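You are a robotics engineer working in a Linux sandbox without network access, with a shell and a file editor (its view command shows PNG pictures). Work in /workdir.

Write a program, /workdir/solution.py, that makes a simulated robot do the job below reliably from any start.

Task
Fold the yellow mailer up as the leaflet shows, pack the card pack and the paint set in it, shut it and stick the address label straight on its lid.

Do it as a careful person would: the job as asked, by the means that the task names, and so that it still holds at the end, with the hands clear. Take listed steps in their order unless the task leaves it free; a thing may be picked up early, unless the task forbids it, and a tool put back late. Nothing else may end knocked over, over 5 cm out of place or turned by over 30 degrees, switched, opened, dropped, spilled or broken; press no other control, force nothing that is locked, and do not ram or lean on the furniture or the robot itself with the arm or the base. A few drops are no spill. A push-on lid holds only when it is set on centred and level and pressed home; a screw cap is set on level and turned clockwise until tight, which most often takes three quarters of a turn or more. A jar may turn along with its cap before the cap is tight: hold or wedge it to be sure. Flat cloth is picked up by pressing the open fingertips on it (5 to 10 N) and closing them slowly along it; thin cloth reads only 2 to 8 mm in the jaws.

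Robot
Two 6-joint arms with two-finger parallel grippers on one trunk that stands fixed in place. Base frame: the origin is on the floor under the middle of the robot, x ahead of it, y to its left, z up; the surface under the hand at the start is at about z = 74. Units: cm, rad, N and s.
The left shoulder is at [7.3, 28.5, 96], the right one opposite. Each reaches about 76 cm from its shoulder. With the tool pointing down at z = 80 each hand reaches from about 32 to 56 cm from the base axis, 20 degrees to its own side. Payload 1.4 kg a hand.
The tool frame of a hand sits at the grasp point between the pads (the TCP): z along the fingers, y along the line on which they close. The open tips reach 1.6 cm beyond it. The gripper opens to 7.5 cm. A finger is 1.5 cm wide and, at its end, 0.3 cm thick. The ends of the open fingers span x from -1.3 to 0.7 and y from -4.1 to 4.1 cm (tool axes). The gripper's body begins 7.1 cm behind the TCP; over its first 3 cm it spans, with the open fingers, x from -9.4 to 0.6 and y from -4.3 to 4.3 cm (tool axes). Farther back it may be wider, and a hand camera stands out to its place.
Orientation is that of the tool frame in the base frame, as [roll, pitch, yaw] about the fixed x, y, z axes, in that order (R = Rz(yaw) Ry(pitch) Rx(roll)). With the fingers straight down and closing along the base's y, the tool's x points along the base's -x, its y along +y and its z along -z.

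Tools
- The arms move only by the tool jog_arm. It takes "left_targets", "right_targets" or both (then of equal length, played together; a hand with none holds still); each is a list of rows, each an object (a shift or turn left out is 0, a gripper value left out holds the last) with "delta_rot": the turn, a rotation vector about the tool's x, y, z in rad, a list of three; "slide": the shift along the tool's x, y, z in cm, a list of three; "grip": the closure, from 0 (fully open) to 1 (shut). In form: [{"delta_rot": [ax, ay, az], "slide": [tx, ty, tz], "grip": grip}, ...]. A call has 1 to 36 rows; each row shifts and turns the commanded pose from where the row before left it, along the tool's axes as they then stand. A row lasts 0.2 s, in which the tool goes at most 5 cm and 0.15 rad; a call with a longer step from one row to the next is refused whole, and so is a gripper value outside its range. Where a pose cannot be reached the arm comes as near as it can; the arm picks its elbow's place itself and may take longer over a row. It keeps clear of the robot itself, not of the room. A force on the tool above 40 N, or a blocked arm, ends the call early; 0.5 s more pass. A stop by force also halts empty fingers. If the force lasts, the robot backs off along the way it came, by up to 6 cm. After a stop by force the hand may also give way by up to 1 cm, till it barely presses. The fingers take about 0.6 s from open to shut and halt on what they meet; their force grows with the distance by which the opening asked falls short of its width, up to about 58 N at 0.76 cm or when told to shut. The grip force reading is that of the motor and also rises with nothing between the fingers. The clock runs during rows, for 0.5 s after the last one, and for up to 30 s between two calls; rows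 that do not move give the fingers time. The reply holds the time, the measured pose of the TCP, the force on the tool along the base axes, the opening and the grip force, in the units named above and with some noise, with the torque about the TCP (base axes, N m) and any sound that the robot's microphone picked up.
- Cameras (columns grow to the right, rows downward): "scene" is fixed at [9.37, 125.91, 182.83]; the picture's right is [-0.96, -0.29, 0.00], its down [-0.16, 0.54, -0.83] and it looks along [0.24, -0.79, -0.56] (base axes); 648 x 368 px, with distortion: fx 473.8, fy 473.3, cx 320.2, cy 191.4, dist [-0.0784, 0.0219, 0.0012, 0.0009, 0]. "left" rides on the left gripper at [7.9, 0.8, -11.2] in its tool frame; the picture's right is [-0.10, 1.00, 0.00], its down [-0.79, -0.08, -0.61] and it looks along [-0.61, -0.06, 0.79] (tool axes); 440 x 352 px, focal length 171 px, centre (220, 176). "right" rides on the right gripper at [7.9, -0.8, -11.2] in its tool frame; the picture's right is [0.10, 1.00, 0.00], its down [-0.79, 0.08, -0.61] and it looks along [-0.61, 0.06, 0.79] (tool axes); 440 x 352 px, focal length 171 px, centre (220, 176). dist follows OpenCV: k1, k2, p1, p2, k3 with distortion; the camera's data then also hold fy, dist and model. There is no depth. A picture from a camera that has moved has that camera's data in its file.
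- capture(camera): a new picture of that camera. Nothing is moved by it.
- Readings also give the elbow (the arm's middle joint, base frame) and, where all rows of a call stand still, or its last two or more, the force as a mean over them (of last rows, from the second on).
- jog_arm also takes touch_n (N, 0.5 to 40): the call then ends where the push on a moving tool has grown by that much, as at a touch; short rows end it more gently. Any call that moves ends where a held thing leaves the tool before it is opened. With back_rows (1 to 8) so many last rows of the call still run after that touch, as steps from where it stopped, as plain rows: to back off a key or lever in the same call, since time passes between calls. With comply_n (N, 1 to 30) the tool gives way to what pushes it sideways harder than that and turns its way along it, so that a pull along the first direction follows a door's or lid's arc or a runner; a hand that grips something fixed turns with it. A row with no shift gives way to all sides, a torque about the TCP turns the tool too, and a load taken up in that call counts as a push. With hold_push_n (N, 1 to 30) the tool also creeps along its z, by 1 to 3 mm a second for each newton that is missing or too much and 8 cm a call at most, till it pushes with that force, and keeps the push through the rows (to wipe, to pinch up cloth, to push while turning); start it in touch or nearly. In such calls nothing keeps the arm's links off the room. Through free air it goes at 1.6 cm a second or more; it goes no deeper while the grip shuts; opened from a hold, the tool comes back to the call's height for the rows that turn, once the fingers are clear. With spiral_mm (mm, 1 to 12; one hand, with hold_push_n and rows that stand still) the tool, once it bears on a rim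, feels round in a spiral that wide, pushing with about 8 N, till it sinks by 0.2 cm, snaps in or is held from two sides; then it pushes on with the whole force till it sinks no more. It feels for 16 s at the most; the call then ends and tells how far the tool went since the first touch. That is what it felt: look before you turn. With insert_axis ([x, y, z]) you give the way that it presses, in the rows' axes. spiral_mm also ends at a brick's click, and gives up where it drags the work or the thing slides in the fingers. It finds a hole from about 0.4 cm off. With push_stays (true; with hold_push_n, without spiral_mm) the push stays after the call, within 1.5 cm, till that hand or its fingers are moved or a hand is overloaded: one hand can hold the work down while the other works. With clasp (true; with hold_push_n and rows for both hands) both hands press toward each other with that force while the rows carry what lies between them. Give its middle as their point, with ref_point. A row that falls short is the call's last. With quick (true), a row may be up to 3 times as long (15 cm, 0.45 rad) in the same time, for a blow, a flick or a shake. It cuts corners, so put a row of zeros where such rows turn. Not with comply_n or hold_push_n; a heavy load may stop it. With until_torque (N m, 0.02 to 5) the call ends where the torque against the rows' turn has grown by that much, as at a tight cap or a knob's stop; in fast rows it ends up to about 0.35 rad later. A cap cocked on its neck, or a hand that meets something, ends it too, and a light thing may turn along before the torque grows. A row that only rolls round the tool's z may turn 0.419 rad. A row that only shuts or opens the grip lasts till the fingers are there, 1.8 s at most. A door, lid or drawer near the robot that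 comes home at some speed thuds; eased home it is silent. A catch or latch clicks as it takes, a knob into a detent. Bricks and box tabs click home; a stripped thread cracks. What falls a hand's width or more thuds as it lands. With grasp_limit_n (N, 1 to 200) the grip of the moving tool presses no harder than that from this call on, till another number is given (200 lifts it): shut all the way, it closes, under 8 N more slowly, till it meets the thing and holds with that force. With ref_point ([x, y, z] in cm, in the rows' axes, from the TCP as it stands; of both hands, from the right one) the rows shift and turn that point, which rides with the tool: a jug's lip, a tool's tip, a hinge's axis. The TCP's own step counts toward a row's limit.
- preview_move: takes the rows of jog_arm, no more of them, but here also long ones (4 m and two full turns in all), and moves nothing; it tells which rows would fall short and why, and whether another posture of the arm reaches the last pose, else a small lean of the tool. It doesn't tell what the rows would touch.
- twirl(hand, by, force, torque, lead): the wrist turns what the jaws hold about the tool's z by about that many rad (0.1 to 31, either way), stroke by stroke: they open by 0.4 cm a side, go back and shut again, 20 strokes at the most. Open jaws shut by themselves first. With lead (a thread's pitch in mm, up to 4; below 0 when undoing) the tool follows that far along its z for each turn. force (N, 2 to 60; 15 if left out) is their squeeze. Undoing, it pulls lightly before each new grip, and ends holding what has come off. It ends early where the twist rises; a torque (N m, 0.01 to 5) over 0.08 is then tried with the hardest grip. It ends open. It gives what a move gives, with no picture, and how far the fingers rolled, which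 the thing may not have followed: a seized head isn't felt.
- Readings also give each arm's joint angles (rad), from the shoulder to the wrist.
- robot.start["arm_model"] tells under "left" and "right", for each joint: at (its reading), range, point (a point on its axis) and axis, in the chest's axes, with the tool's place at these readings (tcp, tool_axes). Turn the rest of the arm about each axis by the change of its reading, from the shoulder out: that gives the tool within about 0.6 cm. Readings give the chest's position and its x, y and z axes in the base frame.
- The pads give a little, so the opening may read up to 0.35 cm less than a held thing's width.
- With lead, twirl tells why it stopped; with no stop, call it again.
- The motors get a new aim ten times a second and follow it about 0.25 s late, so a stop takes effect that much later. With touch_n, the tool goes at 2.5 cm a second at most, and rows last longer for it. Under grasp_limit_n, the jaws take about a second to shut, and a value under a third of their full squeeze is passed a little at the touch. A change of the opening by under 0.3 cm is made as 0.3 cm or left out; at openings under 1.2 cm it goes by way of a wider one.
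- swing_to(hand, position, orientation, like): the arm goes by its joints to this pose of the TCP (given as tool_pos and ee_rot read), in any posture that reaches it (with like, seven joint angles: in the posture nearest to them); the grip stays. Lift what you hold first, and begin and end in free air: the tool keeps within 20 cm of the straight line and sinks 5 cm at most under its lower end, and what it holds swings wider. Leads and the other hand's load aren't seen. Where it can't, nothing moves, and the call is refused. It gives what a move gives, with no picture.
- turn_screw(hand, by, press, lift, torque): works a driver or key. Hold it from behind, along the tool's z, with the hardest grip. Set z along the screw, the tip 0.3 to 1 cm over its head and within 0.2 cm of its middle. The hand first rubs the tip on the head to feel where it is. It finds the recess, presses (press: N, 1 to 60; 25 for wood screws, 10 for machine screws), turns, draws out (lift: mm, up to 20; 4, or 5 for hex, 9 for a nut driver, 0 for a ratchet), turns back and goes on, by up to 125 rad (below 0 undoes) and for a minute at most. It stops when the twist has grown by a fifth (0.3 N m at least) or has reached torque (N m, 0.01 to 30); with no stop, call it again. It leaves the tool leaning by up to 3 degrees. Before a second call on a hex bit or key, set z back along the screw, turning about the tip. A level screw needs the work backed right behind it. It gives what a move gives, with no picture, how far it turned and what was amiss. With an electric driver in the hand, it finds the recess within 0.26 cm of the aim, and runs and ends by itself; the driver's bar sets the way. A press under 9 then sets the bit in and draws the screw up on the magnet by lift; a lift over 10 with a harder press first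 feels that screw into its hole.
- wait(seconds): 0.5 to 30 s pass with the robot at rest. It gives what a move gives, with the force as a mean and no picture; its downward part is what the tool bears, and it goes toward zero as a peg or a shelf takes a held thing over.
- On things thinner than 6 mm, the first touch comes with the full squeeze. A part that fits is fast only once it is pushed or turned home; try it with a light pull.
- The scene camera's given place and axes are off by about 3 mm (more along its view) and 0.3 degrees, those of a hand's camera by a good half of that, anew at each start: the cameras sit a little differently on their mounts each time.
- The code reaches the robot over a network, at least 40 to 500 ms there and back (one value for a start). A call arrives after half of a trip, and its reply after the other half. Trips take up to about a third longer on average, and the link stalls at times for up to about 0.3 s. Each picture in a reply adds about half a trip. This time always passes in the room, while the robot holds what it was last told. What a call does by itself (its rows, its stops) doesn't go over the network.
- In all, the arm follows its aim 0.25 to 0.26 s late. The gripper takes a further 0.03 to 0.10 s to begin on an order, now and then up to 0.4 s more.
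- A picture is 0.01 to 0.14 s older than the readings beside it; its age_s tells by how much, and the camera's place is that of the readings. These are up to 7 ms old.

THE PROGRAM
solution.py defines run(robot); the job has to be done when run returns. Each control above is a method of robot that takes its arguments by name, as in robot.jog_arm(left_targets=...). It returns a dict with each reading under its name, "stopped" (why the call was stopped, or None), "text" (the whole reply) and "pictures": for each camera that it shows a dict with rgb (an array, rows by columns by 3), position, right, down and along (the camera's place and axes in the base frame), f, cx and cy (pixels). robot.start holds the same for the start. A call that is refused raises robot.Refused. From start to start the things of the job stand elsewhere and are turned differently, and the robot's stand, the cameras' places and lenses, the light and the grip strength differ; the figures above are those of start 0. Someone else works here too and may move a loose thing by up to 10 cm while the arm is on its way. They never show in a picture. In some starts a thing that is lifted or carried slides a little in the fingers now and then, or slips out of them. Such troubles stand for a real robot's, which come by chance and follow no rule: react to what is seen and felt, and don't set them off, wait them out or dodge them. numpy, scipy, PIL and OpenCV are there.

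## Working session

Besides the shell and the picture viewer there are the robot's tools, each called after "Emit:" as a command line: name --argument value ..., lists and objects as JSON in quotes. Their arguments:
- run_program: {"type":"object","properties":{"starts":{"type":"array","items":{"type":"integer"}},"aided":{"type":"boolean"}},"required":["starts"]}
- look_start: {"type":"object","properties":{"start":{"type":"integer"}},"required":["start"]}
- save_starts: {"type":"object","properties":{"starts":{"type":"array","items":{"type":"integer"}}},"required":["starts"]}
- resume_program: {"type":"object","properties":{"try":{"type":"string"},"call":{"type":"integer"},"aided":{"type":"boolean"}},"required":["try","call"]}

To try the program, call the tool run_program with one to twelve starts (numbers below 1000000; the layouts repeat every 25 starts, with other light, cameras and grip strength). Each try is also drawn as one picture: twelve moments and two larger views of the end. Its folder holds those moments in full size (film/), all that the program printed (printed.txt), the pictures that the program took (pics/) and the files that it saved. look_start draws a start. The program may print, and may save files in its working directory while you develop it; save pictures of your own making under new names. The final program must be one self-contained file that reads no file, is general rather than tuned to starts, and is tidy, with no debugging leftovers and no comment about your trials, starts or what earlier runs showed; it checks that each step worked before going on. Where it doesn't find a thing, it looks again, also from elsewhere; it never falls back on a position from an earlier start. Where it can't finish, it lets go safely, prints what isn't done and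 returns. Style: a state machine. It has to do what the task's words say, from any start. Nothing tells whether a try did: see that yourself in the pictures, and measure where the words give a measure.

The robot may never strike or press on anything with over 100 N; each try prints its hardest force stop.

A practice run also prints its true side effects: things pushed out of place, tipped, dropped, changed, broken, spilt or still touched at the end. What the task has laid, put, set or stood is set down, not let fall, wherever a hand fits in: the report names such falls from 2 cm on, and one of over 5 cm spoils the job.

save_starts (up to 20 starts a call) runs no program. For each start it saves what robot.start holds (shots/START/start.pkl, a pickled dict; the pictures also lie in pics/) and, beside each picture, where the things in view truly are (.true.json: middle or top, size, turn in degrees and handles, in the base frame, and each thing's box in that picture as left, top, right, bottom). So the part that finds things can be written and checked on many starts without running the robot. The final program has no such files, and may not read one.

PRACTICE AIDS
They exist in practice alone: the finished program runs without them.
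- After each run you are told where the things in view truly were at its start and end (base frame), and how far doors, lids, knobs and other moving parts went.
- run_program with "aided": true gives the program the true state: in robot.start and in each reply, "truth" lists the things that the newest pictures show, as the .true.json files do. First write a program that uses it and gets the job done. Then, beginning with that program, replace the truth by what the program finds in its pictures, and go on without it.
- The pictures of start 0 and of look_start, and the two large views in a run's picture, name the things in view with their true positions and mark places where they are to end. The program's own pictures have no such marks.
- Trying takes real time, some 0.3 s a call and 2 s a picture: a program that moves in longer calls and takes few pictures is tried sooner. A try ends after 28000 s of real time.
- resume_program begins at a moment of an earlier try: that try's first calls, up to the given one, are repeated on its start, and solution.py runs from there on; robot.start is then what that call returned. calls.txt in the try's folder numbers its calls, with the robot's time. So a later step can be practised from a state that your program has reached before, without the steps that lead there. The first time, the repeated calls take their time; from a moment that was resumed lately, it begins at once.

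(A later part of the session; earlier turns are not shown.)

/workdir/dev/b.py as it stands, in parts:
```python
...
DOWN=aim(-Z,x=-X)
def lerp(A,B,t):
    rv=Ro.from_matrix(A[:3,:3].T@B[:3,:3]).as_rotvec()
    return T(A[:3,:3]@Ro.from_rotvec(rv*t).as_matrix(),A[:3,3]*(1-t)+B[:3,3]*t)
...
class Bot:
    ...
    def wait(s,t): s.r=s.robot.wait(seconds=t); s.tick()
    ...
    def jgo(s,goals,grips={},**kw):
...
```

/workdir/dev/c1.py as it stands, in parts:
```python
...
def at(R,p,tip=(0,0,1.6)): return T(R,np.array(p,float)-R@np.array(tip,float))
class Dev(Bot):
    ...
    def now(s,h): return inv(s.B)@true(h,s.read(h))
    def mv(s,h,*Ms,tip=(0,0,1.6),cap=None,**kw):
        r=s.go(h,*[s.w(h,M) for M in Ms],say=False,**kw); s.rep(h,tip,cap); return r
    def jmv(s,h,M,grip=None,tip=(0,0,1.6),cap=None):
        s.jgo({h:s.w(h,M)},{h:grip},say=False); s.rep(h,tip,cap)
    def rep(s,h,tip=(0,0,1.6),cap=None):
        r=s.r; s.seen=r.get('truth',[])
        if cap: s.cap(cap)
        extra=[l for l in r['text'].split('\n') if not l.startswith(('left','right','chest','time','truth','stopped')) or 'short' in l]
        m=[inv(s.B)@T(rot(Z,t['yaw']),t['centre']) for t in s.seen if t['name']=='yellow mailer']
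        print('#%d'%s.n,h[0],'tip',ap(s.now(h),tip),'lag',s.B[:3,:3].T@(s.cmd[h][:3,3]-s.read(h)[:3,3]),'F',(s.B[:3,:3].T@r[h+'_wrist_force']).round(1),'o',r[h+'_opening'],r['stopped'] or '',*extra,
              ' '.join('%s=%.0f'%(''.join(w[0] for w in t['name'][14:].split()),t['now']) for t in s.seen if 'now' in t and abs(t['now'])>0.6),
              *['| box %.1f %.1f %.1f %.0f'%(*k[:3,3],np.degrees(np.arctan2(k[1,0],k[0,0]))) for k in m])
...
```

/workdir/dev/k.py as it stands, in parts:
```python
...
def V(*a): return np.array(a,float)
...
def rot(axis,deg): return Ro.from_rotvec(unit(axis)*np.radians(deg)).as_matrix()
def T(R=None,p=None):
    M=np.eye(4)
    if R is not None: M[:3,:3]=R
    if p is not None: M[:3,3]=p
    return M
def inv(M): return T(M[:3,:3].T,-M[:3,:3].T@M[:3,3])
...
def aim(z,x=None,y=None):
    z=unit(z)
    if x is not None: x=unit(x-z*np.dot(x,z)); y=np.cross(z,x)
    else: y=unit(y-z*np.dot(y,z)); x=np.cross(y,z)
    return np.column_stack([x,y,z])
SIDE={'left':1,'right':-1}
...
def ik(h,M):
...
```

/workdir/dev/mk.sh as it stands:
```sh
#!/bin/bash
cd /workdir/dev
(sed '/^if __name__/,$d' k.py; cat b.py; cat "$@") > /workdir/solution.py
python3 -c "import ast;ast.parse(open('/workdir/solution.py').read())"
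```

View /workdir/v/a.png

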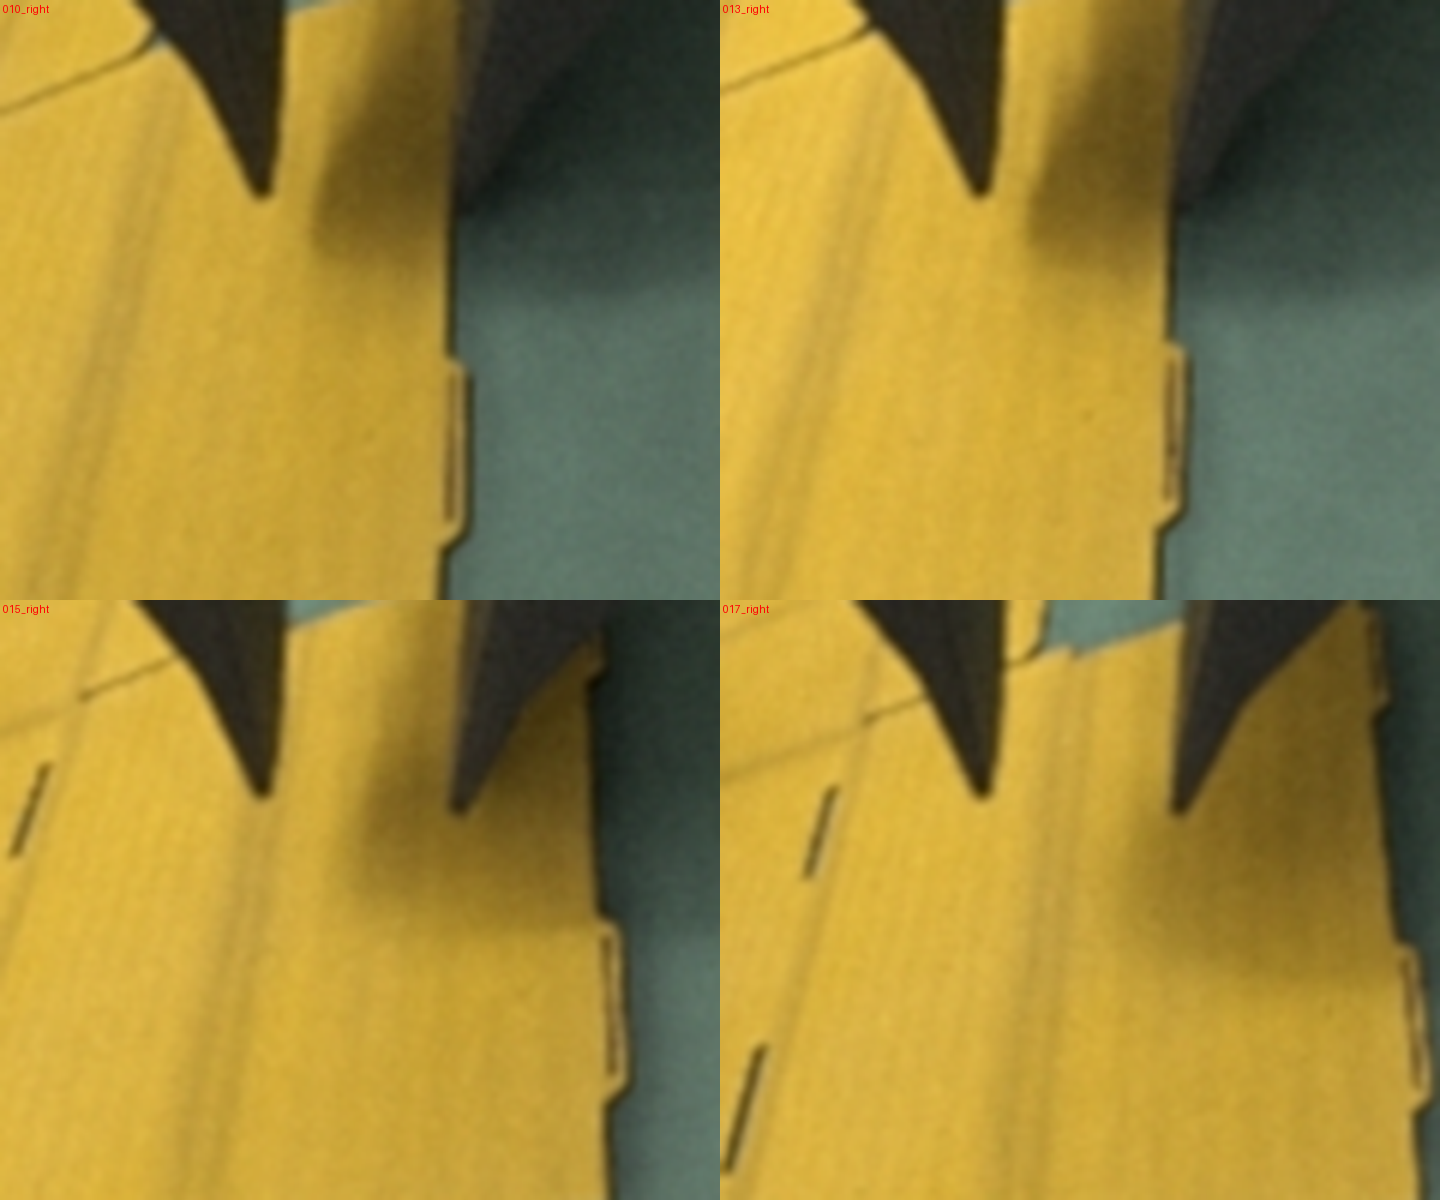

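```bash
cd /workdir/dev; cat >> c1.py <<'EOF'
import builtins,os
def print(*a,**k):
    with open('out.txt','a') as f: builtins.print(*a,file=f,**k)
def tiltX(a): return aim(rot(X,a)@-Z,x=X)   # a>0: fingers point to +Y (body toward -Y)
def hold(b,p=(-4,2),dz=-1.6):
    RL=aim([0.5,0.0,-1],x=V(-.6,-1,0))
    b.jmv('left',at(RL,[*p,9]),grip=1); b.mv('left',at(RL,[*p,dz]),v=1.5)
EOF
cat > e5.py <<'EOF'
def wall(th,r=3.,x=4.5,dz=0):
    d=V(0,-np.cos(np.radians(th)),np.sin(np.radians(th)))
    return T(aim(-d,x=X),V(x,-5.91,.15+dz)+r*d)
def run(robot):
    b=Dev(robot,('012_start1',14)); h='right'
    out=V(0,2.25,1.6)
    hold(b,(-5,3))
    b.mv(h,at(tiltX(0),[5.5,-13,7],out),at(tiltX(20),[5.5,-13,3],out),grip=.4,tip=out)
    b.mv(h,at(tiltX(20),[5.5,-12.3,-.2],out),tip=out,v=1,cap='right')
    b.mv(h,at(tiltX(20),[5.5,-11.2,.2],out),at(tiltX(20),[5.5,-10.5,1.8],out),tip=out,v=.6)
    b.mv(h,at(tiltX(20),[5.5,-9,3],out),tip=out,v=.6)
    b.mv(h,wall(70,3.5,5.5),grip=1,grasp_limit_n=30,v=.5)
    b.mv(h,wall(70,3.5,5.5),grip=1,cap='right')
    last=70
    for th in (70,90,105,120):
        b.mv(h,*[wall(a,3.5,5.5) for a in np.arange(last,th+1,5)],grip=1)
        b.mv(h,wall(th,3.5,5.5),grip=.1); b.wait(1); b.rep(h)
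        b.mv(h,wall(th-15,3.5,5.5)); b.mv(h,wall(th-15,3.5,5.5),grip=1); last=th-15
    b.mv('left',b.now('left')@T(None,[0,0,-15]))
    b.mv(h,wall(90,3.5,5.5),cap='scene')
    for dz in (3,6,10): b.mv(h,wall(90,3.5,5.5,dz=dz),v=1,cap='scene')
    b.mv(h,wall(90,3.5,5.5),v=1)
    b.mv(h,wall(90,3.5,5.5),grip=.1); b.wait(20); b.rep(h)
EOF
./mk.sh c1.py e5.py
```

```text
(no output)
```

Emit:
resume_program --try "012_start1" --call 14 --aided true

```text
start 1: the program ran to its end; ended at 96 s after 42 calls; force stops 0; side effects: none; picture: runs/014_start1/film.png
truly, at the start (base frame, cm): yellow mailer middle [36.7, 1.4, 74.1], turned -88.0 degrees; card pack middle [44.5, -31.8, 76.0], turned -172.0 degrees; yellow mailer inside top [37.1, 1.4, 74.3], turned -88.0 degrees; paint set middle [45.1, -41.8, 76.0], turned -179.0 degrees; address label middle [42.7, 30.3, 81.5], turned -73.0 degrees; yellow mailer left front ear middle [27.6, 12.8, 74.1], turned to -0.0 degrees (shut 90.0, open 0.0); yellow mailer left outer wall middle [36.4, 13.8, 74.1], turned to -0.0 degrees (shut 90.0, open 0.0); yellow mailer left wall top middle [36.3, 17.2, 74.1], turned to 0.0 degrees (shut 90.0, open 0.0); yellow mailer front wall middle [27.8, 1.2, 74.1], turned to 0.0 degrees (shut 90.0, open 0.0); yellow mailer left inner wall middle [36.2, 20.5, 74.1], turned to 0.0 degrees (shut 90.0, open 0.0); yellow mailer left back ear middle [45.2, 13.3, 74.1], turned to 0.0 degrees (shut 90.0, open 0.0); yellow mailer back wall middle [45.7, 1.7, 74.1], turned to -0.0 degrees (shut 90.0, open 0.0); yellow mailer right inner wall middle [37.2, -17.7, 74.1], turned to 0.0 degrees (shut 90.0, open 0.0); yellow mailer right wall top middle [37.1, -14.3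, 74.1], turned to 0.0 degrees (shut 90.0, open 0.0); yellow mailer right front ear middle [28.2, -10.4, 74.1], turned to -0.0 degrees (shut 90.0, open 0.0); yellow mailer right outer wall middle [37.1, -11.0, 74.1], turned to -0.0 degrees (shut 90.0, open 0.0)
truly, at the end (base frame, cm): yellow mailer middle [36.7, 1.4, 74.2], turned -88.0 degrees; card pack middle [44.5, -31.8, 76.0], turned -172.0 degrees; yellow mailer inside top [37.1, 1.4, 74.3], turned -88.0 degrees; paint set middle [45.1, -41.8, 76.0], turned -179.0 degrees; address label middle [42.7, 30.3, 81.5], turned -73.0 degrees; yellow mailer front wall middle [27.9, 1.2, 75.0], turned to 15.8 degrees (shut 90.0, open 0.0); yellow mailer right front ear middle [28.3, -10.4, 74.9], turned to 0.0 degrees (shut 90.0, open 0.0); yellow mailer right outer wall middle [37.0, -11.0, 74.2], turned to 0.1 degrees (shut 90.0, open 0.0); yellow mailer right wall top middle [37.1, -14.4, 74.2], turned to -0.0 degrees (shut 90.0, open 0.0); yellow mailer right inner wall middle [37.2, -17.7, 74.2], turned to -0.0 degrees (shut 90.0, open 0.0); yellow mailer back wall middle [45.7, 1.7, 74.2], turned to -0.0 degrees (shut 90.0, open 0.0); yellow mailer right back ear middle [45.8, -9.9, 74.2], turned to 0.0 degrees (shut 90.0, open 0.0); yellow mailer left front ear middle [27.7, 12.8, 74.9], turned to -0.0 degrees (shut 90.0, open 0.0); yellow mailer left outer wall middle [36.4, 13.8, 74.2], turned to 0.0 degrees (shut 90.0, open 0.0); yellow mailer left wall top middle [36.3, 17.2, 74.2], turned to 0.0 degrees (shut 90.0, open 0.0); yellow mailer left back ear middle [45.2, 13.3, 74.2], turned to 0.0 degrees (shut 90.0, open 0.0)
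truly, parts that move: yellow mailer left front ear turns from 90 (shut) to 0 (open) degrees: -0 at the start, -0 to -0 on the way, -0 at the end; yellow mailer left outer wall turns from 90 (shut) to 0 (open) degrees: -0 at the start, -0 to -0 on the way, 0 at the end; yellow mailer left wall top turns from 90 (shut) to 0 (open) degrees: 0 at the start, 0 to 0 on the way, 0 at the end; yellow mailer front wall turns from 90 (shut) to 0 (open) degrees: 0 at the start, 0 to 15.8 on the way, 15.8 at the end; yellow mailer left inner wall turns from 90 (shut) to 0 (open) degrees: 0 at the start, 0 to 0 on the way, 0 at the end; yellow mailer left back ear turns from 90 (shut) to 0 (open) degrees: 0 at the start, 0 to 0 on the way, 0 at the end; yellow mailer back wall turns from 90 (shut) to 0 (open) degrees: -0 at the start, -0 to -0 on the way, -0 at the end; yellow mailer right inner wall turns from 90 (shut) to 0 (open) degrees: 0 at the start, 0 to 0 on the way, -0 at the end
```

```bash
cd /workdir; cut -c1-190 runs/014_start1/out.txt
```

```text
#15 l tip [-13.66   1.21  15.33] lag [0. 0. 0.] F [-1.7 -2.2 -2. ] o 0.0  left hand out of reach, approached as far as the arm can: row 4 (row 4: the arm would meet the other arm; short by 3
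#16 l tip [-10.72   2.36  10.09] lag [0. 0. 0.] F [-0.4 -0.7  0.9] o 0.0  left hand out of reach, approached as far as the arm can: row 5 (row 5: the arm would meet the other arm; short by 1
#17 r tip [  5.19 -10.47   5.23] lag [0. 0. 0.] F [-0.8  1.8 -1.1] o 4.35  right hand out of reach, approached as far as the arm can: row 1 (row 1: the arm would meet the other arm; short by
#19 r tip [  5.16 -10.61   5.04] lag [0. 0. 0.] F [-1.4  2.3 -0.1] o 4.35  right hand out of reach, approached as far as the arm can: row 1 (row 1: the arm would meet the other arm; short by
#20 r tip [  5.16 -10.61   5.05] lag [0. 0. 0.] F [-1.6  1.9 -0.6] o 4.35  right hand out of reach, approached as far as the arm can: row 1 (row 1: the arm would meet the other arm; short by
#21 r tip [  5.16 -10.61   5.04] lag [0. 0. 0.] F [-2.1  1.1 -0.3] o 4.35  right hand out of reach, approached as far as the arm can: row 1 (row 1: the arm would meet the other arm; short by
#22 r tip [ 5.2  -8.86  3.66] lag [0. 0. 0.] F [ 2.2 -2.1  0.2] o 0.71  right hand out of reach, approached as far as the arm can: row 1 (row 1: the arm would meet the other arm; short by 0.
#24 r tip [ 5.15 -8.82  3.76] lag [0. 0. 0.] F [ 0.2 -1.5 -0.7] o 0.0  right hand out of reach, approached as far as the arm can: row 1 (row 1: the arm would meet the other arm; short by 0.2
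#25 r tip [ 5.15 -8.82  3.77] lag [0. 0. 0.] F [ 0.3 -0.7  0.3] o 0.0  right hand out of reach, approached as far as the arm can: row 1 (row 1: the arm would meet the other arm; short by 0.2
#26 r tip [ 5.14 -8.81  3.77] lag [0. 0. 0.] F [-1.3  1.6 -0.8] o 6.75  right hand out of reach, approached as far as the arm can: row 1 (row 1: the arm would meet the other arm; short by 0.
#27 r tip [ 5.12 -8.81  3.78] lag [ 0.01 -0.   -0.01] F [-1.4  1.6 -0.9] o 6.75  fw=16 | box 0.0 0.0 0.2 0
#28 r tip [ 5.12 -8.81  3.78] lag [0. 0. 0.] F [-0.3  1.1 -0.1] o 6.75  right hand out of reach, approached as far as the arm can: row 1 (row 1: the arm would meet the other arm; short by 0.
#29 r tip [ 5.15 -8.77  3.79] lag [0. 0. 0.] F [-3.1  3.2 -0.6] o 3.79  right hand out of reach, approached as far as the arm can: row 1 (row 1: the arm would meet the other arm; short by 0.
#30 r tip [ 5.15 -8.82  3.76] lag [0. 0. 0.] F [-1.2  2.9 -0.9] o 0.0  right hand out of reach, approached as far as the arm can: row 1 (row 1: the arm would meet the other arm; short by 0.2
#31 r tip [ 5.25 -8.78  3.71] lag [0. 0. 0.] F [ 1.2 -1.1 -0.7] o 6.71  right hand out of reach, approached as far as the arm can: row 1 (row 1: the arm would meet the other arm; short by 0.
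#32 r tip [ 5.22 -8.8   3.72] lag [ 0.03  0.02 -0.01] F [ 0.8 -0.5 -0.3] o 6.71  fw=16 | box 0.0 0.0 0.2 0
#33 r tip [ 5.21 -8.8   3.72] lag [0. 0. 0.] F [-0.6  0.  -1.1] o 6.71  right hand out of reach, approached as far as the arm can: row 1 (row 1: the arm would meet the other arm; short by 0.
#34 r tip [ 5.3  -8.76  3.71] lag [0. 0. 0.] F [ 0.5 -0.9  0.3] o 3.71  right hand out of reach, approached as far as the arm can: row 1 (row 1: the arm would meet the other arm; short by 0.
#35 r tip [ 5.25 -8.79  3.74] lag [0. 0. 0.] F [-1.5  3.5 -1.1] o 1.71  right hand out of reach, approached as far as the arm can: row 1 (row 1: the arm would meet the other arm; short by 0.
#36 r tip [ 5.25 -8.8   3.73] lag [0. 0. 0.] F [-0.5  0.6 -0.5] o 6.79  right hand out of reach, approached as far as the arm can: row 1 (row 1: the arm would meet the other arm; short by 0.
#37 r tip [ 5.25 -8.8   3.73] lag [0. 0. 0.] F [ 0.3  1.8 -0.7] o 6.79  fw=16 | box 0.0 0.0 0.2 0
#38 r tip [ 5.25 -8.8   3.73] lag [0. 0. 0.] F [-1.3  1.6 -1.3] o 6.79  right hand out of reach, approached as far as the arm can: row 1 (row 1: the arm would meet the other arm; short by 0.
#39 r tip [ 5.21 -8.83  3.72] lag [0. 0. 0.] F [-0.4  0.5 -0.5] o 3.81  right hand out of reach, approached as far as the arm can: row 1 (row 1: the arm would meet the other arm; short by 0.
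#40 r tip [ 5.18 -8.84  3.72] lag [0. 0. 0.] F [ 1.7 -2.2 -0.4] o 0.0  right hand out of reach, approached as far as the arm can: row 1 (row 1: the arm would meet the other arm; short by 0.4
#41 r tip [ 5.09 -8.74  3.79] lag [0. 0. 0.] F [-0.8  2.3 -0.9] o 6.72  right hand out of reach, approached as far as the arm can: row 1 (row 1: the arm would meet the other arm; short by 1.
#42 r tip [ 5.12 -8.71  3.78] lag [-0.03 -0.03  0.01] F [ 1.1 -1.  -0.9] o 6.72  fw=16 | box 0.0 0.0 0.2 0
#43 r tip [ 5.11 -8.71  3.78] lag [0. 0. 0.] F [1.5 0.1 0.2] o 6.72  right hand out of reach, approached as far as the arm can: row 1 (row 1: the arm would meet the other arm; short by 0.8 c
#44 r tip [ 5.1  -8.71  3.77] lag [0. 0. 0.] F [-0.4  1.3 -1. ] o 3.75  right hand out of reach, approached as far as the arm can: row 1 (row 1: the arm would meet the other arm; short by 0.
#45 l tip [-15.59   1.11  23.32] lag [0.   0.26 0.74] F [-0.7 -0.9 -1.7] o 0.0  fw=16 | box 0.0 0.0 0.2 0
#47 r tip [ 5.56 -5.77  1.95] lag [-0.06 -0.16  0.11] F [-2.5  2.8 -1.5] o 0.0  fw=16 | box 0.0 0.0 0.2 0
#49 r tip [ 5.7  -5.92  4.42] lag [-0.18  0.    0.63] F [-0.4  0.1 -1. ] o 0.0  fw=16 | box 0.0 0.0 0.2 0
#51 r tip [ 5.66 -5.92  7.47] lag [-0.14  0.01  0.59] F [ 0.   0.5 -1.3] o 0.0  fw=16 | box 0.0 0.0 0.2 0
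#53 r tip [ 5.55 -5.81 11.47] lag [-0.04 -0.11  0.59] F [-0.2  0.3 -1. ] o 0.0  fw=16 | box 0.0 0.0 0.2 0
#54 r tip [ 5.14 -5.33  2.76] lag [ 0.32 -0.58 -0.72] F [-0.3  0.2  0.4] o 0.0  fw=16 | box 0.0 0.0 0.2 0
#55 r tip [ 5.27 -5.44  2.61] lag [ 0.19 -0.47 -0.57] F [-0.2 -0.8  1.7] o 6.79  fw=16 | box 0.0 0.0 0.2 0
#56 r tip [ 5.31 -5.45  2.57] lag [ 0.16 -0.46 -0.52] F [ 0.4 -0.6  0. ] o 6.79  fw=16 | box 0.0 0.0 0.2 0
```

```bash
cd /workdir/dev; cat > e6.py <<'EOF'
import time
def row(A,B):
    D=inv(A)@B; return {'slide':D[:3,3].tolist(),'delta_rot':Ro.from_matrix(D[:3,:3]).as_rotvec().tolist()}
def run(robot):
    b=Dev(robot)
    L0,R0_=b.cmd['left'],b.cmd['right']
    L1=T(DOWN,[33,20,85]); R1=T(DOWN,[33,-20,85]); L2=T(DOWN,[33,0,85]); R2=T(DOWN,[33,0,85])
    t=time.time()
    r=robot.preview_move(left_targets=[row(L0,L1),row(L1,L2),row(L2,L1)],right_targets=[row(R0_,R1),row(R1,R2),row(R2,R1)]); print(r,time.time()-t)
    r=robot.preview_move(left_targets=[row(L0,L2),row(L2,L2),row(L2,L2)],right_targets=[row(R0_,R1),row(R1,R2),row(R2,R1)]); print(r,time.time()-t)
    r=robot.preview_move(right_targets=[row(R0_,T(DOWN,[30,-30,80])),row(T(DOWN,[30,-30,80]),T(DOWN,[10,-30,80]))]); print(r,time.time()-t)
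    r=robot.preview_move(right_targets=[row(R0_,R1)]); print(r,time.time()-t)
    b.wait(.5); print(b.r['time'])
EOF
./mk.sh c1.py e6.py
```

```text
(no output)
```

Emit:
run_program --starts '[1]' --aided true

```text
start 1: the program ran to its end; ended at 2 s after 5 calls; force stops 0; side effects: none; picture: runs/015_start1/film.png
truly, at the start (base frame, cm): yellow mailer middle [36.7, 1.4, 74.1], turned -88.0 degrees; card pack middle [44.5, -31.8, 76.0], turned -172.0 degrees; yellow mailer inside top [37.1, 1.4, 74.3], turned -88.0 degrees; paint set middle [45.1, -41.8, 76.0], turned -179.0 degrees; address label middle [42.7, 30.3, 81.5], turned -73.0 degrees; yellow mailer left front ear middle [27.6, 12.8, 74.1], turned to -0.0 degrees (shut 90.0, open 0.0); yellow mailer left outer wall middle [36.4, 13.8, 74.1], turned to -0.0 degrees (shut 90.0, open 0.0); yellow mailer left wall top middle [36.3, 17.2, 74.1], turned to 0.0 degrees (shut 90.0, open 0.0); yellow mailer front wall middle [27.8, 1.2, 74.1], turned to 0.0 degrees (shut 90.0, open 0.0); yellow mailer left inner wall middle [36.2, 20.5, 74.1], turned to 0.0 degrees (shut 90.0, open 0.0); yellow mailer left back ear middle [45.2, 13.3, 74.1], turned to 0.0 degrees (shut 90.0, open 0.0); yellow mailer back wall middle [45.7, 1.7, 74.1], turned to -0.0 degrees (shut 90.0, open 0.0); yellow mailer right inner wall middle [37.2, -17.7, 74.1], turned to 0.0 degrees (shut 90.0, open 0.0); yellow mailer right wall top middle [37.1, -14.3, 74.1], turned to 0.0 degrees (shut 90.0, open 0.0); yellow mailer right front ear middle [28.2, -10.4, 74.1], turned to -0.0 degrees (shut 90.0, open 0.0); yellow mailer right outer wall middle [37.1, -11.0, 74.1], turned to -0.0 degrees (shut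 90.0, open 0.0)
truly, at the end (base frame, cm): yellow mailer middle [36.7, 1.4, 74.1], turned -88.0 degrees; card pack middle [44.5, -31.8, 76.0], turned -172.0 degrees; yellow mailer inside top [37.1, 1.4, 74.3], turned -88.0 degrees; paint set middle [45.1, -41.8, 76.0], turned -179.0 degrees; address label middle [42.7, 30.3, 81.5], turned -73.0 degrees; yellow mailer left front ear middle [27.6, 12.8, 74.1], turned to -0.0 degrees (shut 90.0, open 0.0); yellow mailer left outer wall middle [36.4, 13.8, 74.1], turned to -0.0 degrees (shut 90.0, open 0.0); yellow mailer left wall top middle [36.3, 17.2, 74.1], turned to 0.0 degrees (shut 90.0, open 0.0); yellow mailer front wall middle [27.8, 1.2, 74.1], turned to 0.0 degrees (shut 90.0, open 0.0); yellow mailer left inner wall middle [36.2, 20.5, 74.1], turned to 0.0 degrees (shut 90.0, open 0.0); yellow mailer left back ear middle [45.2, 13.3, 74.1], turned to 0.0 degrees (shut 90.0, open 0.0); yellow mailer back wall middle [45.7, 1.7, 74.1], turned to -0.0 degrees (shut 90.0, open 0.0); yellow mailer right inner wall middle [37.2, -17.7, 74.1], turned to 0.0 degrees (shut 90.0, open 0.0); yellow mailer right wall top middle [37.1, -14.3, 74.1], turned to 0.0 degrees (shut 90.0, open 0.0); yellow mailer right front ear middle [28.2, -10.4, 74.1], turned to -0.0 degrees (shut 90.0, open 0.0); yellow mailer right outer wall middle [37.1, -11.0, 74.1], turned to -0.0 degrees (shut 90.0, open 0.0)
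truly, parts that move: yellow mailer left front ear turns from 90 (shut) to 0 (open) degrees: -0 at the start, -0 to -0 on the way, -0 at the end; yellow mailer left outer wall turns from 90 (shut) to 0 (open) degrees: -0 at the start, -0 to -0 on the way, -0 at the end; yellow mailer left wall top turns from 90 (shut) to 0 (open) degrees: 0 at the start, 0 to 0 on the way, 0 at the end; yellow mailer front wall turns from 90 (shut) to 0 (open) degrees: 0 at the start, 0 to 0 on the way, 0 at the end; yellow mailer left inner wall turns from 90 (shut) to 0 (open) degrees: 0 at the start, 0 to 0 on the way, 0 at the end; yellow mailer left back ear turns from 90 (shut) to 0 (open) degrees: 0 at the start, 0 to 0 on the way, 0 at the end; yellow mailer back wall turns from 90 (shut) to 0 (open) degrees: -0 at the start, -0 to -0 on the way, -0 at the end; yellow mailer right inner wall turns from 90 (shut) to 0 (open) degrees: 0 at the start, 0 to 0 on the way, 0 at the end
```

```bash
cd /workdir; cut -c1-900 runs/015_start1/out.txt
```

```text
{'stopped': None, 'text': 'left hand would fall short: row 2 (row 2: the arm would meet the other arm; short by 7.1 cm and 0.0 rad; another posture of the arm reaches the last pose)\nright hand would fall short: row 2 (row 2: the arm would meet the other arm; short by 7.2 cm and 0.0 rad; another posture of the arm reaches the last pose)', 'left hand would fall short': 'row 2 (row 2: the arm would meet the other arm; short by 7.1 cm and 0.0 rad; another posture of the arm reaches the last pose)', 'right hand would fall short': 'row 2 (row 2: the arm would meet the other arm; short by 7.2 cm and 0.0 rad; another posture of the arm reaches the last pose)', 'truth': [{'name': 'yellow mailer', 'centre': [36.7, 1.4, 74.1], 'size': [18.6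, 11.8, 0.3], 'yaw': -88.0, 'tilt': 0, 'foot_top_z': [74.0, 74.3]}, {'name': 'card pack', 'centre': [44.5, -31.8, 76.0], 'size': [9.0, 5.6, 1.8], 'yaw': -172.0,
{'stopped': None, 'text': 'right hand would fall short: row 2, 3 (row 2: the arm would meet the other arm; short by 14.0 cm and 0.0 rad; another posture of the arm reaches the last pose)', 'right hand would fall short': 'row 2, 3 (row 2: the arm would meet the other arm; short by 14.0 cm and 0.0 rad; another posture of the arm reaches the last pose)', 'truth': [{'name': 'yellow mailer', 'centre': [36.7, 1.4, 74.1], 'size': [18.6, 11.8, 0.3], 'yaw': -88.0, 'tilt': 0, 'foot_top_z': [74.0, 74.3]}, {'name': 'card pack', 'centre': [44.5, -31.8, 76.0], 'size': [9.0, 5.6, 1.8], 'yaw': -172.0, 'tilt': 0, 'foot_top_z': [75.1, 76.9]}, {'name': 'yellow mailer inside', 'top': [37.1, 1.4, 74.3], 'size': [14.2, 9.1], 'yaw': -88.0}, {'name': 'paint set', 'centre': [45.1, -41.8, 76.0], 'size': [8.8, 5.0, 1.8], 'yaw': -179.0, 'tilt': 0, 'foot_top_z': [75.1, 76.9]}, {'name': 'address label', 'centre': [42
{'stopped': None, 'text': "right hand would fall short: row 2 (row 2: the arm would meet the robot's body; short by 11.6 cm and 0.0 rad; no clear posture reaches the last pose from here)", 'right hand would fall short': "row 2 (row 2: the arm would meet the robot's body; short by 11.6 cm and 0.0 rad; no clear posture reaches the last pose from here)", 'truth': [{'name': 'yellow mailer', 'centre': [36.7, 1.4, 74.1], 'size': [18.6, 11.8, 0.3], 'yaw': -88.0, 'tilt': 0, 'foot_top_z': [74.0, 74.3]}, {'name': 'card pack', 'centre': [44.5, -31.8, 76.0], 'size': [9.0, 5.6, 1.8], 'yaw': -172.0, 'tilt': 0, 'foot_top_z': [75.1, 76.9]}, {'name': 'yellow mailer inside', 'top': [37.1, 1.4, 74.3], 'size': [14.2, 9.1], 'yaw': -88.0}, {'name': 'paint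 set', 'centre': [45.1, -41.8, 76.0], 'size': [8.8, 5.0, 1.8], 'yaw': -179.0, 'tilt': 0, 'foot_top_z': [75.1, 76.9]}, {'name': 'address label', 'centre': [42
{'stopped': None, 'text': 'every row is in reach', 'every row is in reach': '', 'truth': [{'name': 'yellow mailer', 'centre': [36.7, 1.4, 74.1], 'size': [18.6, 11.8, 0.3], 'yaw': -88.0, 'tilt': 0, 'foot_top_z': [74.0, 74.3]}, {'name': 'card pack', 'centre': [44.5, -31.8, 76.0], 'size': [9.0, 5.6, 1.8], 'yaw': -172.0, 'tilt': 0, 'foot_top_z': [75.1, 76.9]}, {'name': 'yellow mailer inside', 'top': [37.1, 1.4, 74.3], 'size': [14.2, 9.1], 'yaw': -88.0}, {'name': 'paint set', 'centre': [45.1, -41.8, 76.0], 'size': [8.8, 5.0, 1.8], 'yaw': -179.0, 'tilt': 0, 'foot_top_z': [75.1, 76.9]}, {'name': 'address label', 'centre': [42.7, 30.3, 81.5], 'size': [7.0, 9.0, 0.0], 'yaw': -73.0, 'tilt': 0, 'foot_top_z': [81.4, 81.6]}, {'name': 'yellow mailer left front ear', 'centre': [27.6, 12.8, 74.1], 'handles': [[27.9, 14.9, 74.1]], 'moves': 'turns', 'axis': [1.0, 0.03, 0.0], 'pivot': [27.5, 10.2, 74.1], '
1.6
```

```bash
cd /workdir/dev; cat > e6.py <<'EOF'
import time,re
def row(A,B):
    D=inv(A)@B; return {'slide':D[:3,3].tolist(),'delta_rot':Ro.from_matrix(D[:3,:3]).as_rotvec().tolist()}
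def run(robot):
    VAR=int(os.getcwd().split('start')[-1])//25
    b=Dev(robot); rng=np.random.default_rng(VAR)
    H={'left':T(DOWN,[34,30,92]),'right':T(DOWN,[34,-30,92])}
    b.jgo(H,{h:float(VAR>0) for h in H},say=False)
    def ori(h):
        a=rng.uniform(0,360); t=abs(rng.normal(0,32)); return rot(V(np.cos(np.radians(a)),np.sin(np.radians(a)),0),t)@rot(Z,rng.uniform(-120,120)-SIDE[h]*30)@DOWN
    def ok(h,*P):
        last=None
        for A,B in zip(P,P[1:]):
            for t in np.linspace(0,1,6):
                q,m=ik(h,lerp(A,B,t))
                if m<0.03: return False
        return True
    D=[];t0=time.time()
    while time.time()-t0<420:
        if VAR<2 or len(D)%3:
            h,o=('left','right') if rng.random()<.5 else ('right','left'); s=SIDE[h]
            A=T(ori(o),[rng.uniform(33,44),rng.uniform(-6,6),rng.uniform(78,86)]); R=ori(h)
            E=T(R,A[:3,3]+rng.normal(0,[5,1,4])); S=T(R,E[:3,3]+V(rng.normal(0,4),s*rng.uniform(22,30),rng.normal(0,2)))
            if not(ok(o,H[o],A) and ok(h,H[h],S,E)): continue
            r=robot.preview_move(**{o+'_targets':[row(H[o],A),row(A,A)],h+'_targets':[row(H[h],S),row(S,E)]})
        else:
            h='left' if rng.random()<.5 else 'right'; A=None; R=ori(h)
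            S=T(R,[rng.uniform(34,40),rng.uniform(-15,15),rng.uniform(74,82)]); E=T(R,S[:3,3]-V(18,0,0))
            if not ok(h,H[h],S,E): continue
            r=robot.preview_move(**{h+'_targets':[row(H[h],S),row(S,E)]})
        D.append((h,A,S,E,r['text']))
    pickle.dump(D,open('col.pkl','wb')); print(len(D))
EOF
./mk.sh c1.py e6.py
```

```text
(no output)
```

Emit:
run_program --starts '[1,26,51]'

```text
start 1: the program ran to its end; ended at 130 s after 947 calls; force stops 0; side effects: none; picture: runs/016_start1/film.png
truly, at the start (base frame, cm): yellow mailer middle [36.7, 1.4, 74.1], turned -88.0 degrees; card pack middle [44.5, -31.8, 76.0], turned -172.0 degrees; yellow mailer inside top [37.1, 1.4, 74.3], turned -88.0 degrees; paint set middle [45.1, -41.8, 76.0], turned -179.0 degrees; address label middle [42.7, 30.3, 81.5], turned -73.0 degrees; yellow mailer left front ear middle [27.6, 12.8, 74.1], turned to -0.0 degrees (shut 90.0, open 0.0); yellow mailer left outer wall middle [36.4, 13.8, 74.1], turned to -0.0 degrees (shut 90.0, open 0.0); yellow mailer left wall top middle [36.3, 17.2, 74.1], turned to 0.0 degrees (shut 90.0, open 0.0); yellow mailer front wall middle [27.8, 1.2, 74.1], turned to 0.0 degrees (shut 90.0, open 0.0); yellow mailer left inner wall middle [36.2, 20.5, 74.1], turned to 0.0 degrees (shut 90.0, open 0.0); yellow mailer left back ear middle [45.2, 13.3, 74.1], turned to 0.0 degrees (shut 90.0, open 0.0); yellow mailer back wall middle [45.7, 1.7, 74.1], turned to -0.0 degrees (shut 90.0, open 0.0); yellow mailer right inner wall middle [37.2, -17.7, 74.1], turned to 0.0 degrees (shut 90.0, open 0.0); yellow mailer right wall top middle [37.1, -14.3, 74.1], turned to 0.0 degrees (shut 90.0,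 open 0.0); yellow mailer right front ear middle [28.2, -10.4, 74.1], turned to -0.0 degrees (shut 90.0, open 0.0); yellow mailer right outer wall middle [37.1, -11.0, 74.1], turned to -0.0 degrees (shut 90.0, open 0.0)
truly, at the end (base frame, cm): yellow mailer middle [36.7, 1.4, 74.1], turned -88.0 degrees; card pack middle [44.5, -31.8, 76.0], turned -172.0 degrees; yellow mailer inside top [37.1, 1.4, 74.3], turned -88.0 degrees; paint set middle [45.1, -41.8, 76.0], turned -179.0 degrees; address label middle [42.7, 30.3, 81.5], turned -73.0 degrees; label feeder middle [46.3, 31.5, 77.7], turned -73.0 degrees; yellow mailer left inner wall middle [36.2, 20.5, 74.1], turned to 0.0 degrees (shut 90.0, open 0.0); small goods board middle [44.8, -36.8, 74.5], turned -176.0 degrees; yellow mailer left wall top middle [36.3, 17.2, 74.1], turned to 0.0 degrees (shut 90.0, open 0.0); yellow mailer right inner wall middle [37.2, -17.7, 74.1], turned to 0.0 degrees (shut 90.0, open 0.0); yellow mailer right wall top middle [37.1, -14.3, 74.1], turned to 0.0 degrees (shut 90.0, open 0.0); yellow mailer left outer wall middle [36.4, 13.8, 74.1], turned to -0.0 degrees (shut 90.0, open 0.0); yellow mailer left front ear middle [27.6, 12.8, 74.1], turned to -0.0 degrees (shut 90.0, open 0.0); yellow mailer right outer wall middle [37.1, -11.0, 74.1], turned to -0.0 degrees (shut 90.0, open 0.0); yellow mailer left back ear middle [45.2, 13.3, 74.1], turned to 0.0 degrees (shut 90.0, open 0.0); yellow mailer right front ear middle [28.2, -10.4, 74.1], turned to -0.0 degrees (shut 90.0, open 0.0)
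truly, parts that move: yellow mailer left front ear turns from 90 (shut) to 0 (open) degrees: -0 at the start, -0 to -0 on the way, -0 at the end; yellow mailer left outer wall turns from 90 (shut) to 0 (open) degrees: -0 at the start, -0 to -0 on the way, -0 at the end; yellow mailer left wall top turns from 90 (shut) to 0 (open) degrees: 0 at the start, 0 to 0 on the way, 0 at the end; yellow mailer front wall turns from 90 (shut) to 0 (open) degrees: 0 at the start, 0 to 0 on the way, 0 at the end; yellow mailer left inner wall turns from 90 (shut) to 0 (open) degrees: 0 at the start, 0 to 0 on the way, 0 at the end; yellow mailer left back ear turns from 90 (shut) to 0 (open) degrees: 0 at the start, 0 to 0 on the way, 0 at the end; yellow mailer back wall turns from 90 (shut) to 0 (open) degrees: -0 at the start, -0 to -0 on the way, -0 at the end; yellow mailer right inner wall turns from 90 (shut) to 0 (open) degrees: 0 at the start, 0 to 0 on the way, 0 at the end

start 26: the program ran to its end; ended at 66 s after 1153 calls; force stops 0; side effects: none; picture: runs/016_start26/film.png
truly, at the start (base frame, cm): yellow mailer middle [36.7, 1.4, 74.1], turned -88.0 degrees; card pack middle [44.5, -31.8, 76.0], turned -172.0 degrees; yellow mailer inside top [37.1, 1.4, 74.3], turned -88.0 degrees; paint set middle [45.1, -41.8, 76.0], turned -179.0 degrees; address label middle [42.7, 30.3, 81.5], turned -73.0 degrees; yellow mailer right inner wall middle [37.2, -17.7, 74.1], turned to 0.0 degrees (shut 90.0, open 0.0); yellow mailer front wall middle [27.8, 1.2, 74.1], turned to 0.0 degrees (shut 90.0, open 0.0); yellow mailer left front ear middle [27.6, 12.8, 74.1], turned to -0.0 degrees (shut 90.0, open 0.0); yellow mailer left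 outer wall middle [36.4, 13.8, 74.1], turned to -0.0 degrees (shut 90.0, open 0.0); yellow mailer right wall top middle [37.1, -14.3, 74.1], turned to 0.0 degrees (shut 90.0, open 0.0); yellow mailer left wall top middle [36.3, 17.2, 74.1], turned to 0.0 degrees (shut 90.0, open 0.0); yellow mailer right outer wall middle [37.1, -11.0, 74.1], turned to -0.0 degrees (shut 90.0, open 0.0); yellow mailer right front ear middle [28.2, -10.4, 74.1], turned to -0.0 degrees (shut 90.0, open 0.0); yellow mailer left inner wall middle [36.2, 20.5, 74.1], turned to 0.0 degrees (shut 90.0, open 0.0); yellow mailer back wall middle [45.7, 1.7, 74.1], turned to -0.0 degrees (shut 90.0, open 0.0); yellow mailer left back ear middle [45.2, 13.3, 74.1], turned to 0.0 degrees (shut 90.0, open 0.0)
truly, at the end (base frame, cm): yellow mailer middle [36.7, 1.4, 74.1], turned -88.0 degrees; card pack middle [44.5, -31.8, 76.0], turned -172.0 degrees; yellow mailer inside top [37.1, 1.4, 74.3], turned -88.0 degrees; paint set middle [45.1, -41.8, 76.0], turned -179.0 degrees; address label middle [42.7, 30.3, 81.5], turned -73.0 degrees; label feeder middle [46.3, 31.5, 77.7], turned -73.0 degrees; yellow mailer left inner wall middle [36.2, 20.5, 74.1], turned to 0.0 degrees (shut 90.0, open 0.0); small goods board middle [44.8, -36.8, 74.5], turned -176.0 degrees; yellow mailer left wall top middle [36.3, 17.2, 74.1], turned to 0.0 degrees (shut 90.0, open 0.0); yellow mailer right inner wall middle [37.2, -17.7, 74.1], turned to 0.0 degrees (shut 90.0, open 0.0); yellow mailer left outer wall middle [36.4, 13.8, 74.1], turned to -0.0 degrees (shut 90.0, open 0.0); yellow mailer right wall top middle [37.1, -14.3, 74.1], turned to 0.0 degrees (shut 90.0, open 0.0); yellow mailer left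 front ear middle [27.6, 12.8, 74.1], turned to -0.0 degrees (shut 90.0, open 0.0); yellow mailer right outer wall middle [37.1, -11.0, 74.1], turned to -0.0 degrees (shut 90.0, open 0.0); yellow mailer left back ear middle [45.2, 13.3, 74.1], turned to 0.0 degrees (shut 90.0, open 0.0); yellow mailer right front ear middle [28.2, -10.4, 74.1], turned to -0.0 degrees (shut 90.0, open 0.0)
truly, parts that move: yellow mailer right inner wall turns from 90 (shut) to 0 (open) degrees: 0 at the start, 0 to 0 on the way, 0 at the end; yellow mailer front wall turns from 90 (shut) to 0 (open) degrees: 0 at the start, 0 to 0 on the way, 0 at the end; yellow mailer left front ear turns from 90 (shut) to 0 (open) degrees: -0 at the start, -0 to -0 on the way, -0 at the end; yellow mailer left outer wall turns from 90 (shut) to 0 (open) degrees: -0 at the start, -0 to -0 on the way, -0 at the end; yellow mailer right wall top turns from 90 (shut) to 0 (open) degrees: 0 at the start, 0 to 0 on the way, 0 at the end; yellow mailer left wall top turns from 90 (shut) to 0 (open) degrees: 0 at the start, 0 to 0 on the way, 0 at the end; yellow mailer right outer wall turns from 90 (shut) to 0 (open) degrees: -0 at the start, -0 to -0 on the way, -0 at the end; yellow mailer right front ear turns from 90 (shut) to 0 (open) degrees: -0 at the start, -0 to -0 on the way, -0 at the end

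start 51: the program ran to its end; ended at 153 s after 983 calls; force stops 0; side effects: none; picture: runs/016_start51/film.png
truly, at the start (base frame, cm): yellow mailer middle [36.7, 1.4, 74.1], turned -88.0 degrees; card pack middle [44.5, -31.8, 76.0], turned -172.0 degrees; yellow mailer inside top [37.1, 1.4, 74.3], turned -88.0 degrees; paint set middle [45.1, -41.8, 76.0], turned -179.0 degrees; address label middle [42.7, 30.3, 81.5], turned -73.0 degrees; yellow mailer right inner wall middle [37.2, -17.7, 74.1], turned to 0.0 degrees (shut 90.0, open 0.0); yellow mailer right wall top middle [37.1, -14.3, 74.1], turned to 0.0 degrees (shut 90.0, open 0.0); yellow mailer right outer wall middle [37.1, -11.0, 74.1], turned to -0.0 degrees (shut 90.0, open 0.0); yellow mailer right front ear middle [28.2, -10.4, 74.1], turned to -0.0 degrees (shut 90.0, open 0.0); yellow mailer right back ear middle [45.8, -9.9, 74.1], turned to 0.0 degrees (shut 90.0, open 0.0); yellow mailer left front ear middle [27.6, 12.8, 74.1], turned to -0.0 degrees (shut 90.0, open 0.0); yellow mailer front wall middle [27.8, 1.2, 74.1], turned to 0.0 degrees (shut 90.0, open 0.0); yellow mailer left outer wall middle [36.4, 13.8, 74.1], turned to -0.0 degrees (shut 90.0, open 0.0); small goods board middle [44.8, -36.8, 74.5], turned -176.0 degrees; yellow mailer left wall top middle [36.3, 17.2, 74.1], turned to 0.0 degrees (shut 90.0, open 0.0); yellow mailer right lid wing middle [54.8, -8.5, 74.1], turned to 0.0 degrees (shut 90.0, open 0.0)
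truly, at the end (base frame, cm): yellow mailer middle [36.7, 1.4, 74.1], turned -88.0 degrees; card pack middle [44.5, -31.8, 76.0], turned -172.0 degrees; yellow mailer inside top [37.1, 1.4, 74.3], turned -88.0 degrees; paint set middle [45.1, -41.8, 76.0], turned -179.0 degrees; address label middle [42.7, 30.3, 81.5], turned -73.0 degrees; label feeder middle [46.3, 31.5, 77.7], turned -73.0 degrees; yellow mailer left inner wall middle [36.2, 20.5, 74.1], turned to 0.0 degrees (shut 90.0, open 0.0); small goods board middle [44.8, -36.8, 74.5], turned -176.0 degrees; yellow mailer right inner wall middle [37.2, -17.7, 74.1], turned to 0.0 degrees (shut 90.0, open 0.0); yellow mailer left wall top middle [36.3, 17.2, 74.1], turned to 0.0 degrees (shut 90.0, open 0.0); yellow mailer right wall top middle [37.1, -14.3, 74.1], turned to 0.0 degrees (shut 90.0, open 0.0); yellow mailer left outer wall middle [36.4, 13.8, 74.1], turned to -0.0 degrees (shut 90.0, open 0.0); yellow mailer left front ear middle [27.6, 12.8, 74.1], turned to -0.0 degrees (shut 90.0, open 0.0); yellow mailer right outer wall middle [37.1, -11.0, 74.1], turned to -0.0 degrees (shut 90.0, open 0.0); yellow mailer left back ear middle [45.2, 13.3, 74.1], turned to 0.0 degrees (shut 90.0, open 0.0); yellow mailer right front ear middle [28.2, -10.4, 74.1], turned to -0.0 degrees (shut 90.0, open 0.0)
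truly, parts that move: yellow mailer right inner wall turns from 90 (shut) to 0 (open) degrees: 0 at the start, 0 to 0 on the way, 0 at the end; yellow mailer right wall top turns from 90 (shut) to 0 (open) degrees: 0 at the start, 0 to 0 on the way, 0 at the end; yellow mailer right outer wall turns from 90 (shut) to 0 (open) degrees: -0 at the start, -0 to -0 on the way, -0 at the end; yellow mailer right front ear turns from 90 (shut) to 0 (open) degrees: -0 at the start, -0 to -0 on the way, -0 at the end; yellow mailer right back ear turns from 90 (shut) to 0 (open) degrees: 0 at the start, 0 to 0 on the way, 0 at the end; yellow mailer left front ear turns from 90 (shut) to 0 (open) degrees: -0 at the start, -0 to -0 on the way, -0 at the end; yellow mailer front wall turns from 90 (shut) to 0 (open) degrees: 0 at the start, 0 to 0 on the way, 0 at the end; yellow mailer left outer wall turns from 90 (shut) to 0 (open) degrees: -0 at the start, -0 to -0 on the way, -0 at the end
```

```bash
cd /workdir; cat runs/016_*/out.txt; python3 -c "
import pickle,re,collections
for s in (1,26,51):
    D=pickle.load(open(f'runs/016_start{s}/col.pkl','rb'))
    print(collections.Counter(re.sub(r'left|right|; short by.*?rad|; [^;]*last pose[^)]*','',d[4])[:110] for d in D).most_common(6))
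"
```

```text
946
1152
982
[(' hand would fall short: row 2 (row 2: the arm would meet the other arm)', 763), ('every row is in reach', 134), (" hand would fall short: row 1, 2 (row 1: the arm would meet the robot's body)", 24), (' hand would fall short: row 1 (row 1: the arm would meet the other arm)\n hand would fall short: row 1 (row 1: ', 10), (' hand would fall short: row 2 (row 2: the arm would meet the other arm)\n hand would fall short: row 1 (row 1: ', 3), (' hand would fall short: row 1, 2 (row 1: the arm would meet the other arm)\n hand would fall short: row 2 (row ', 3)]
[(' hand would fall short: row 2 (row 2: the arm would meet the other arm)', 938), ('every row is in reach', 176), (" hand would fall short: row 1, 2 (row 1: the arm would meet the robot's body)", 12), (' hand would fall short: row 1, 2 (row 1: the arm would meet the other arm)\n hand would fall short: row 2 (row ', 5), (' hand would fall short: row 1, 2 (row 1: the arm would meet the other arm)\n hand would fall short: row 1, 2 (r', 4), (' hand would fall short: row 2 (row 2: the arm would meet the other arm)\n hand would fall short: row 1, 2 (row ', 3)]
[(' hand would fall short: row 2 (row 2: the arm would meet the other arm)', 522), ('every row is in reach', 223), (" hand would fall short: row 2 (row 2: the arm would meet the robot's body)", 207), (" hand would fall short: row 1, 2 (row 1: the arm would meet the robot's body)", 13), (' hand would fall short: row 1 (row 1: the arm would meet the other arm)\n hand would fall short: row 1 (row 1: ', 5), (' hand would fall short: row 1, 2 (row 1: the arm would meet the other arm)\n hand would fall short: row 2 (row ', 4)]
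```

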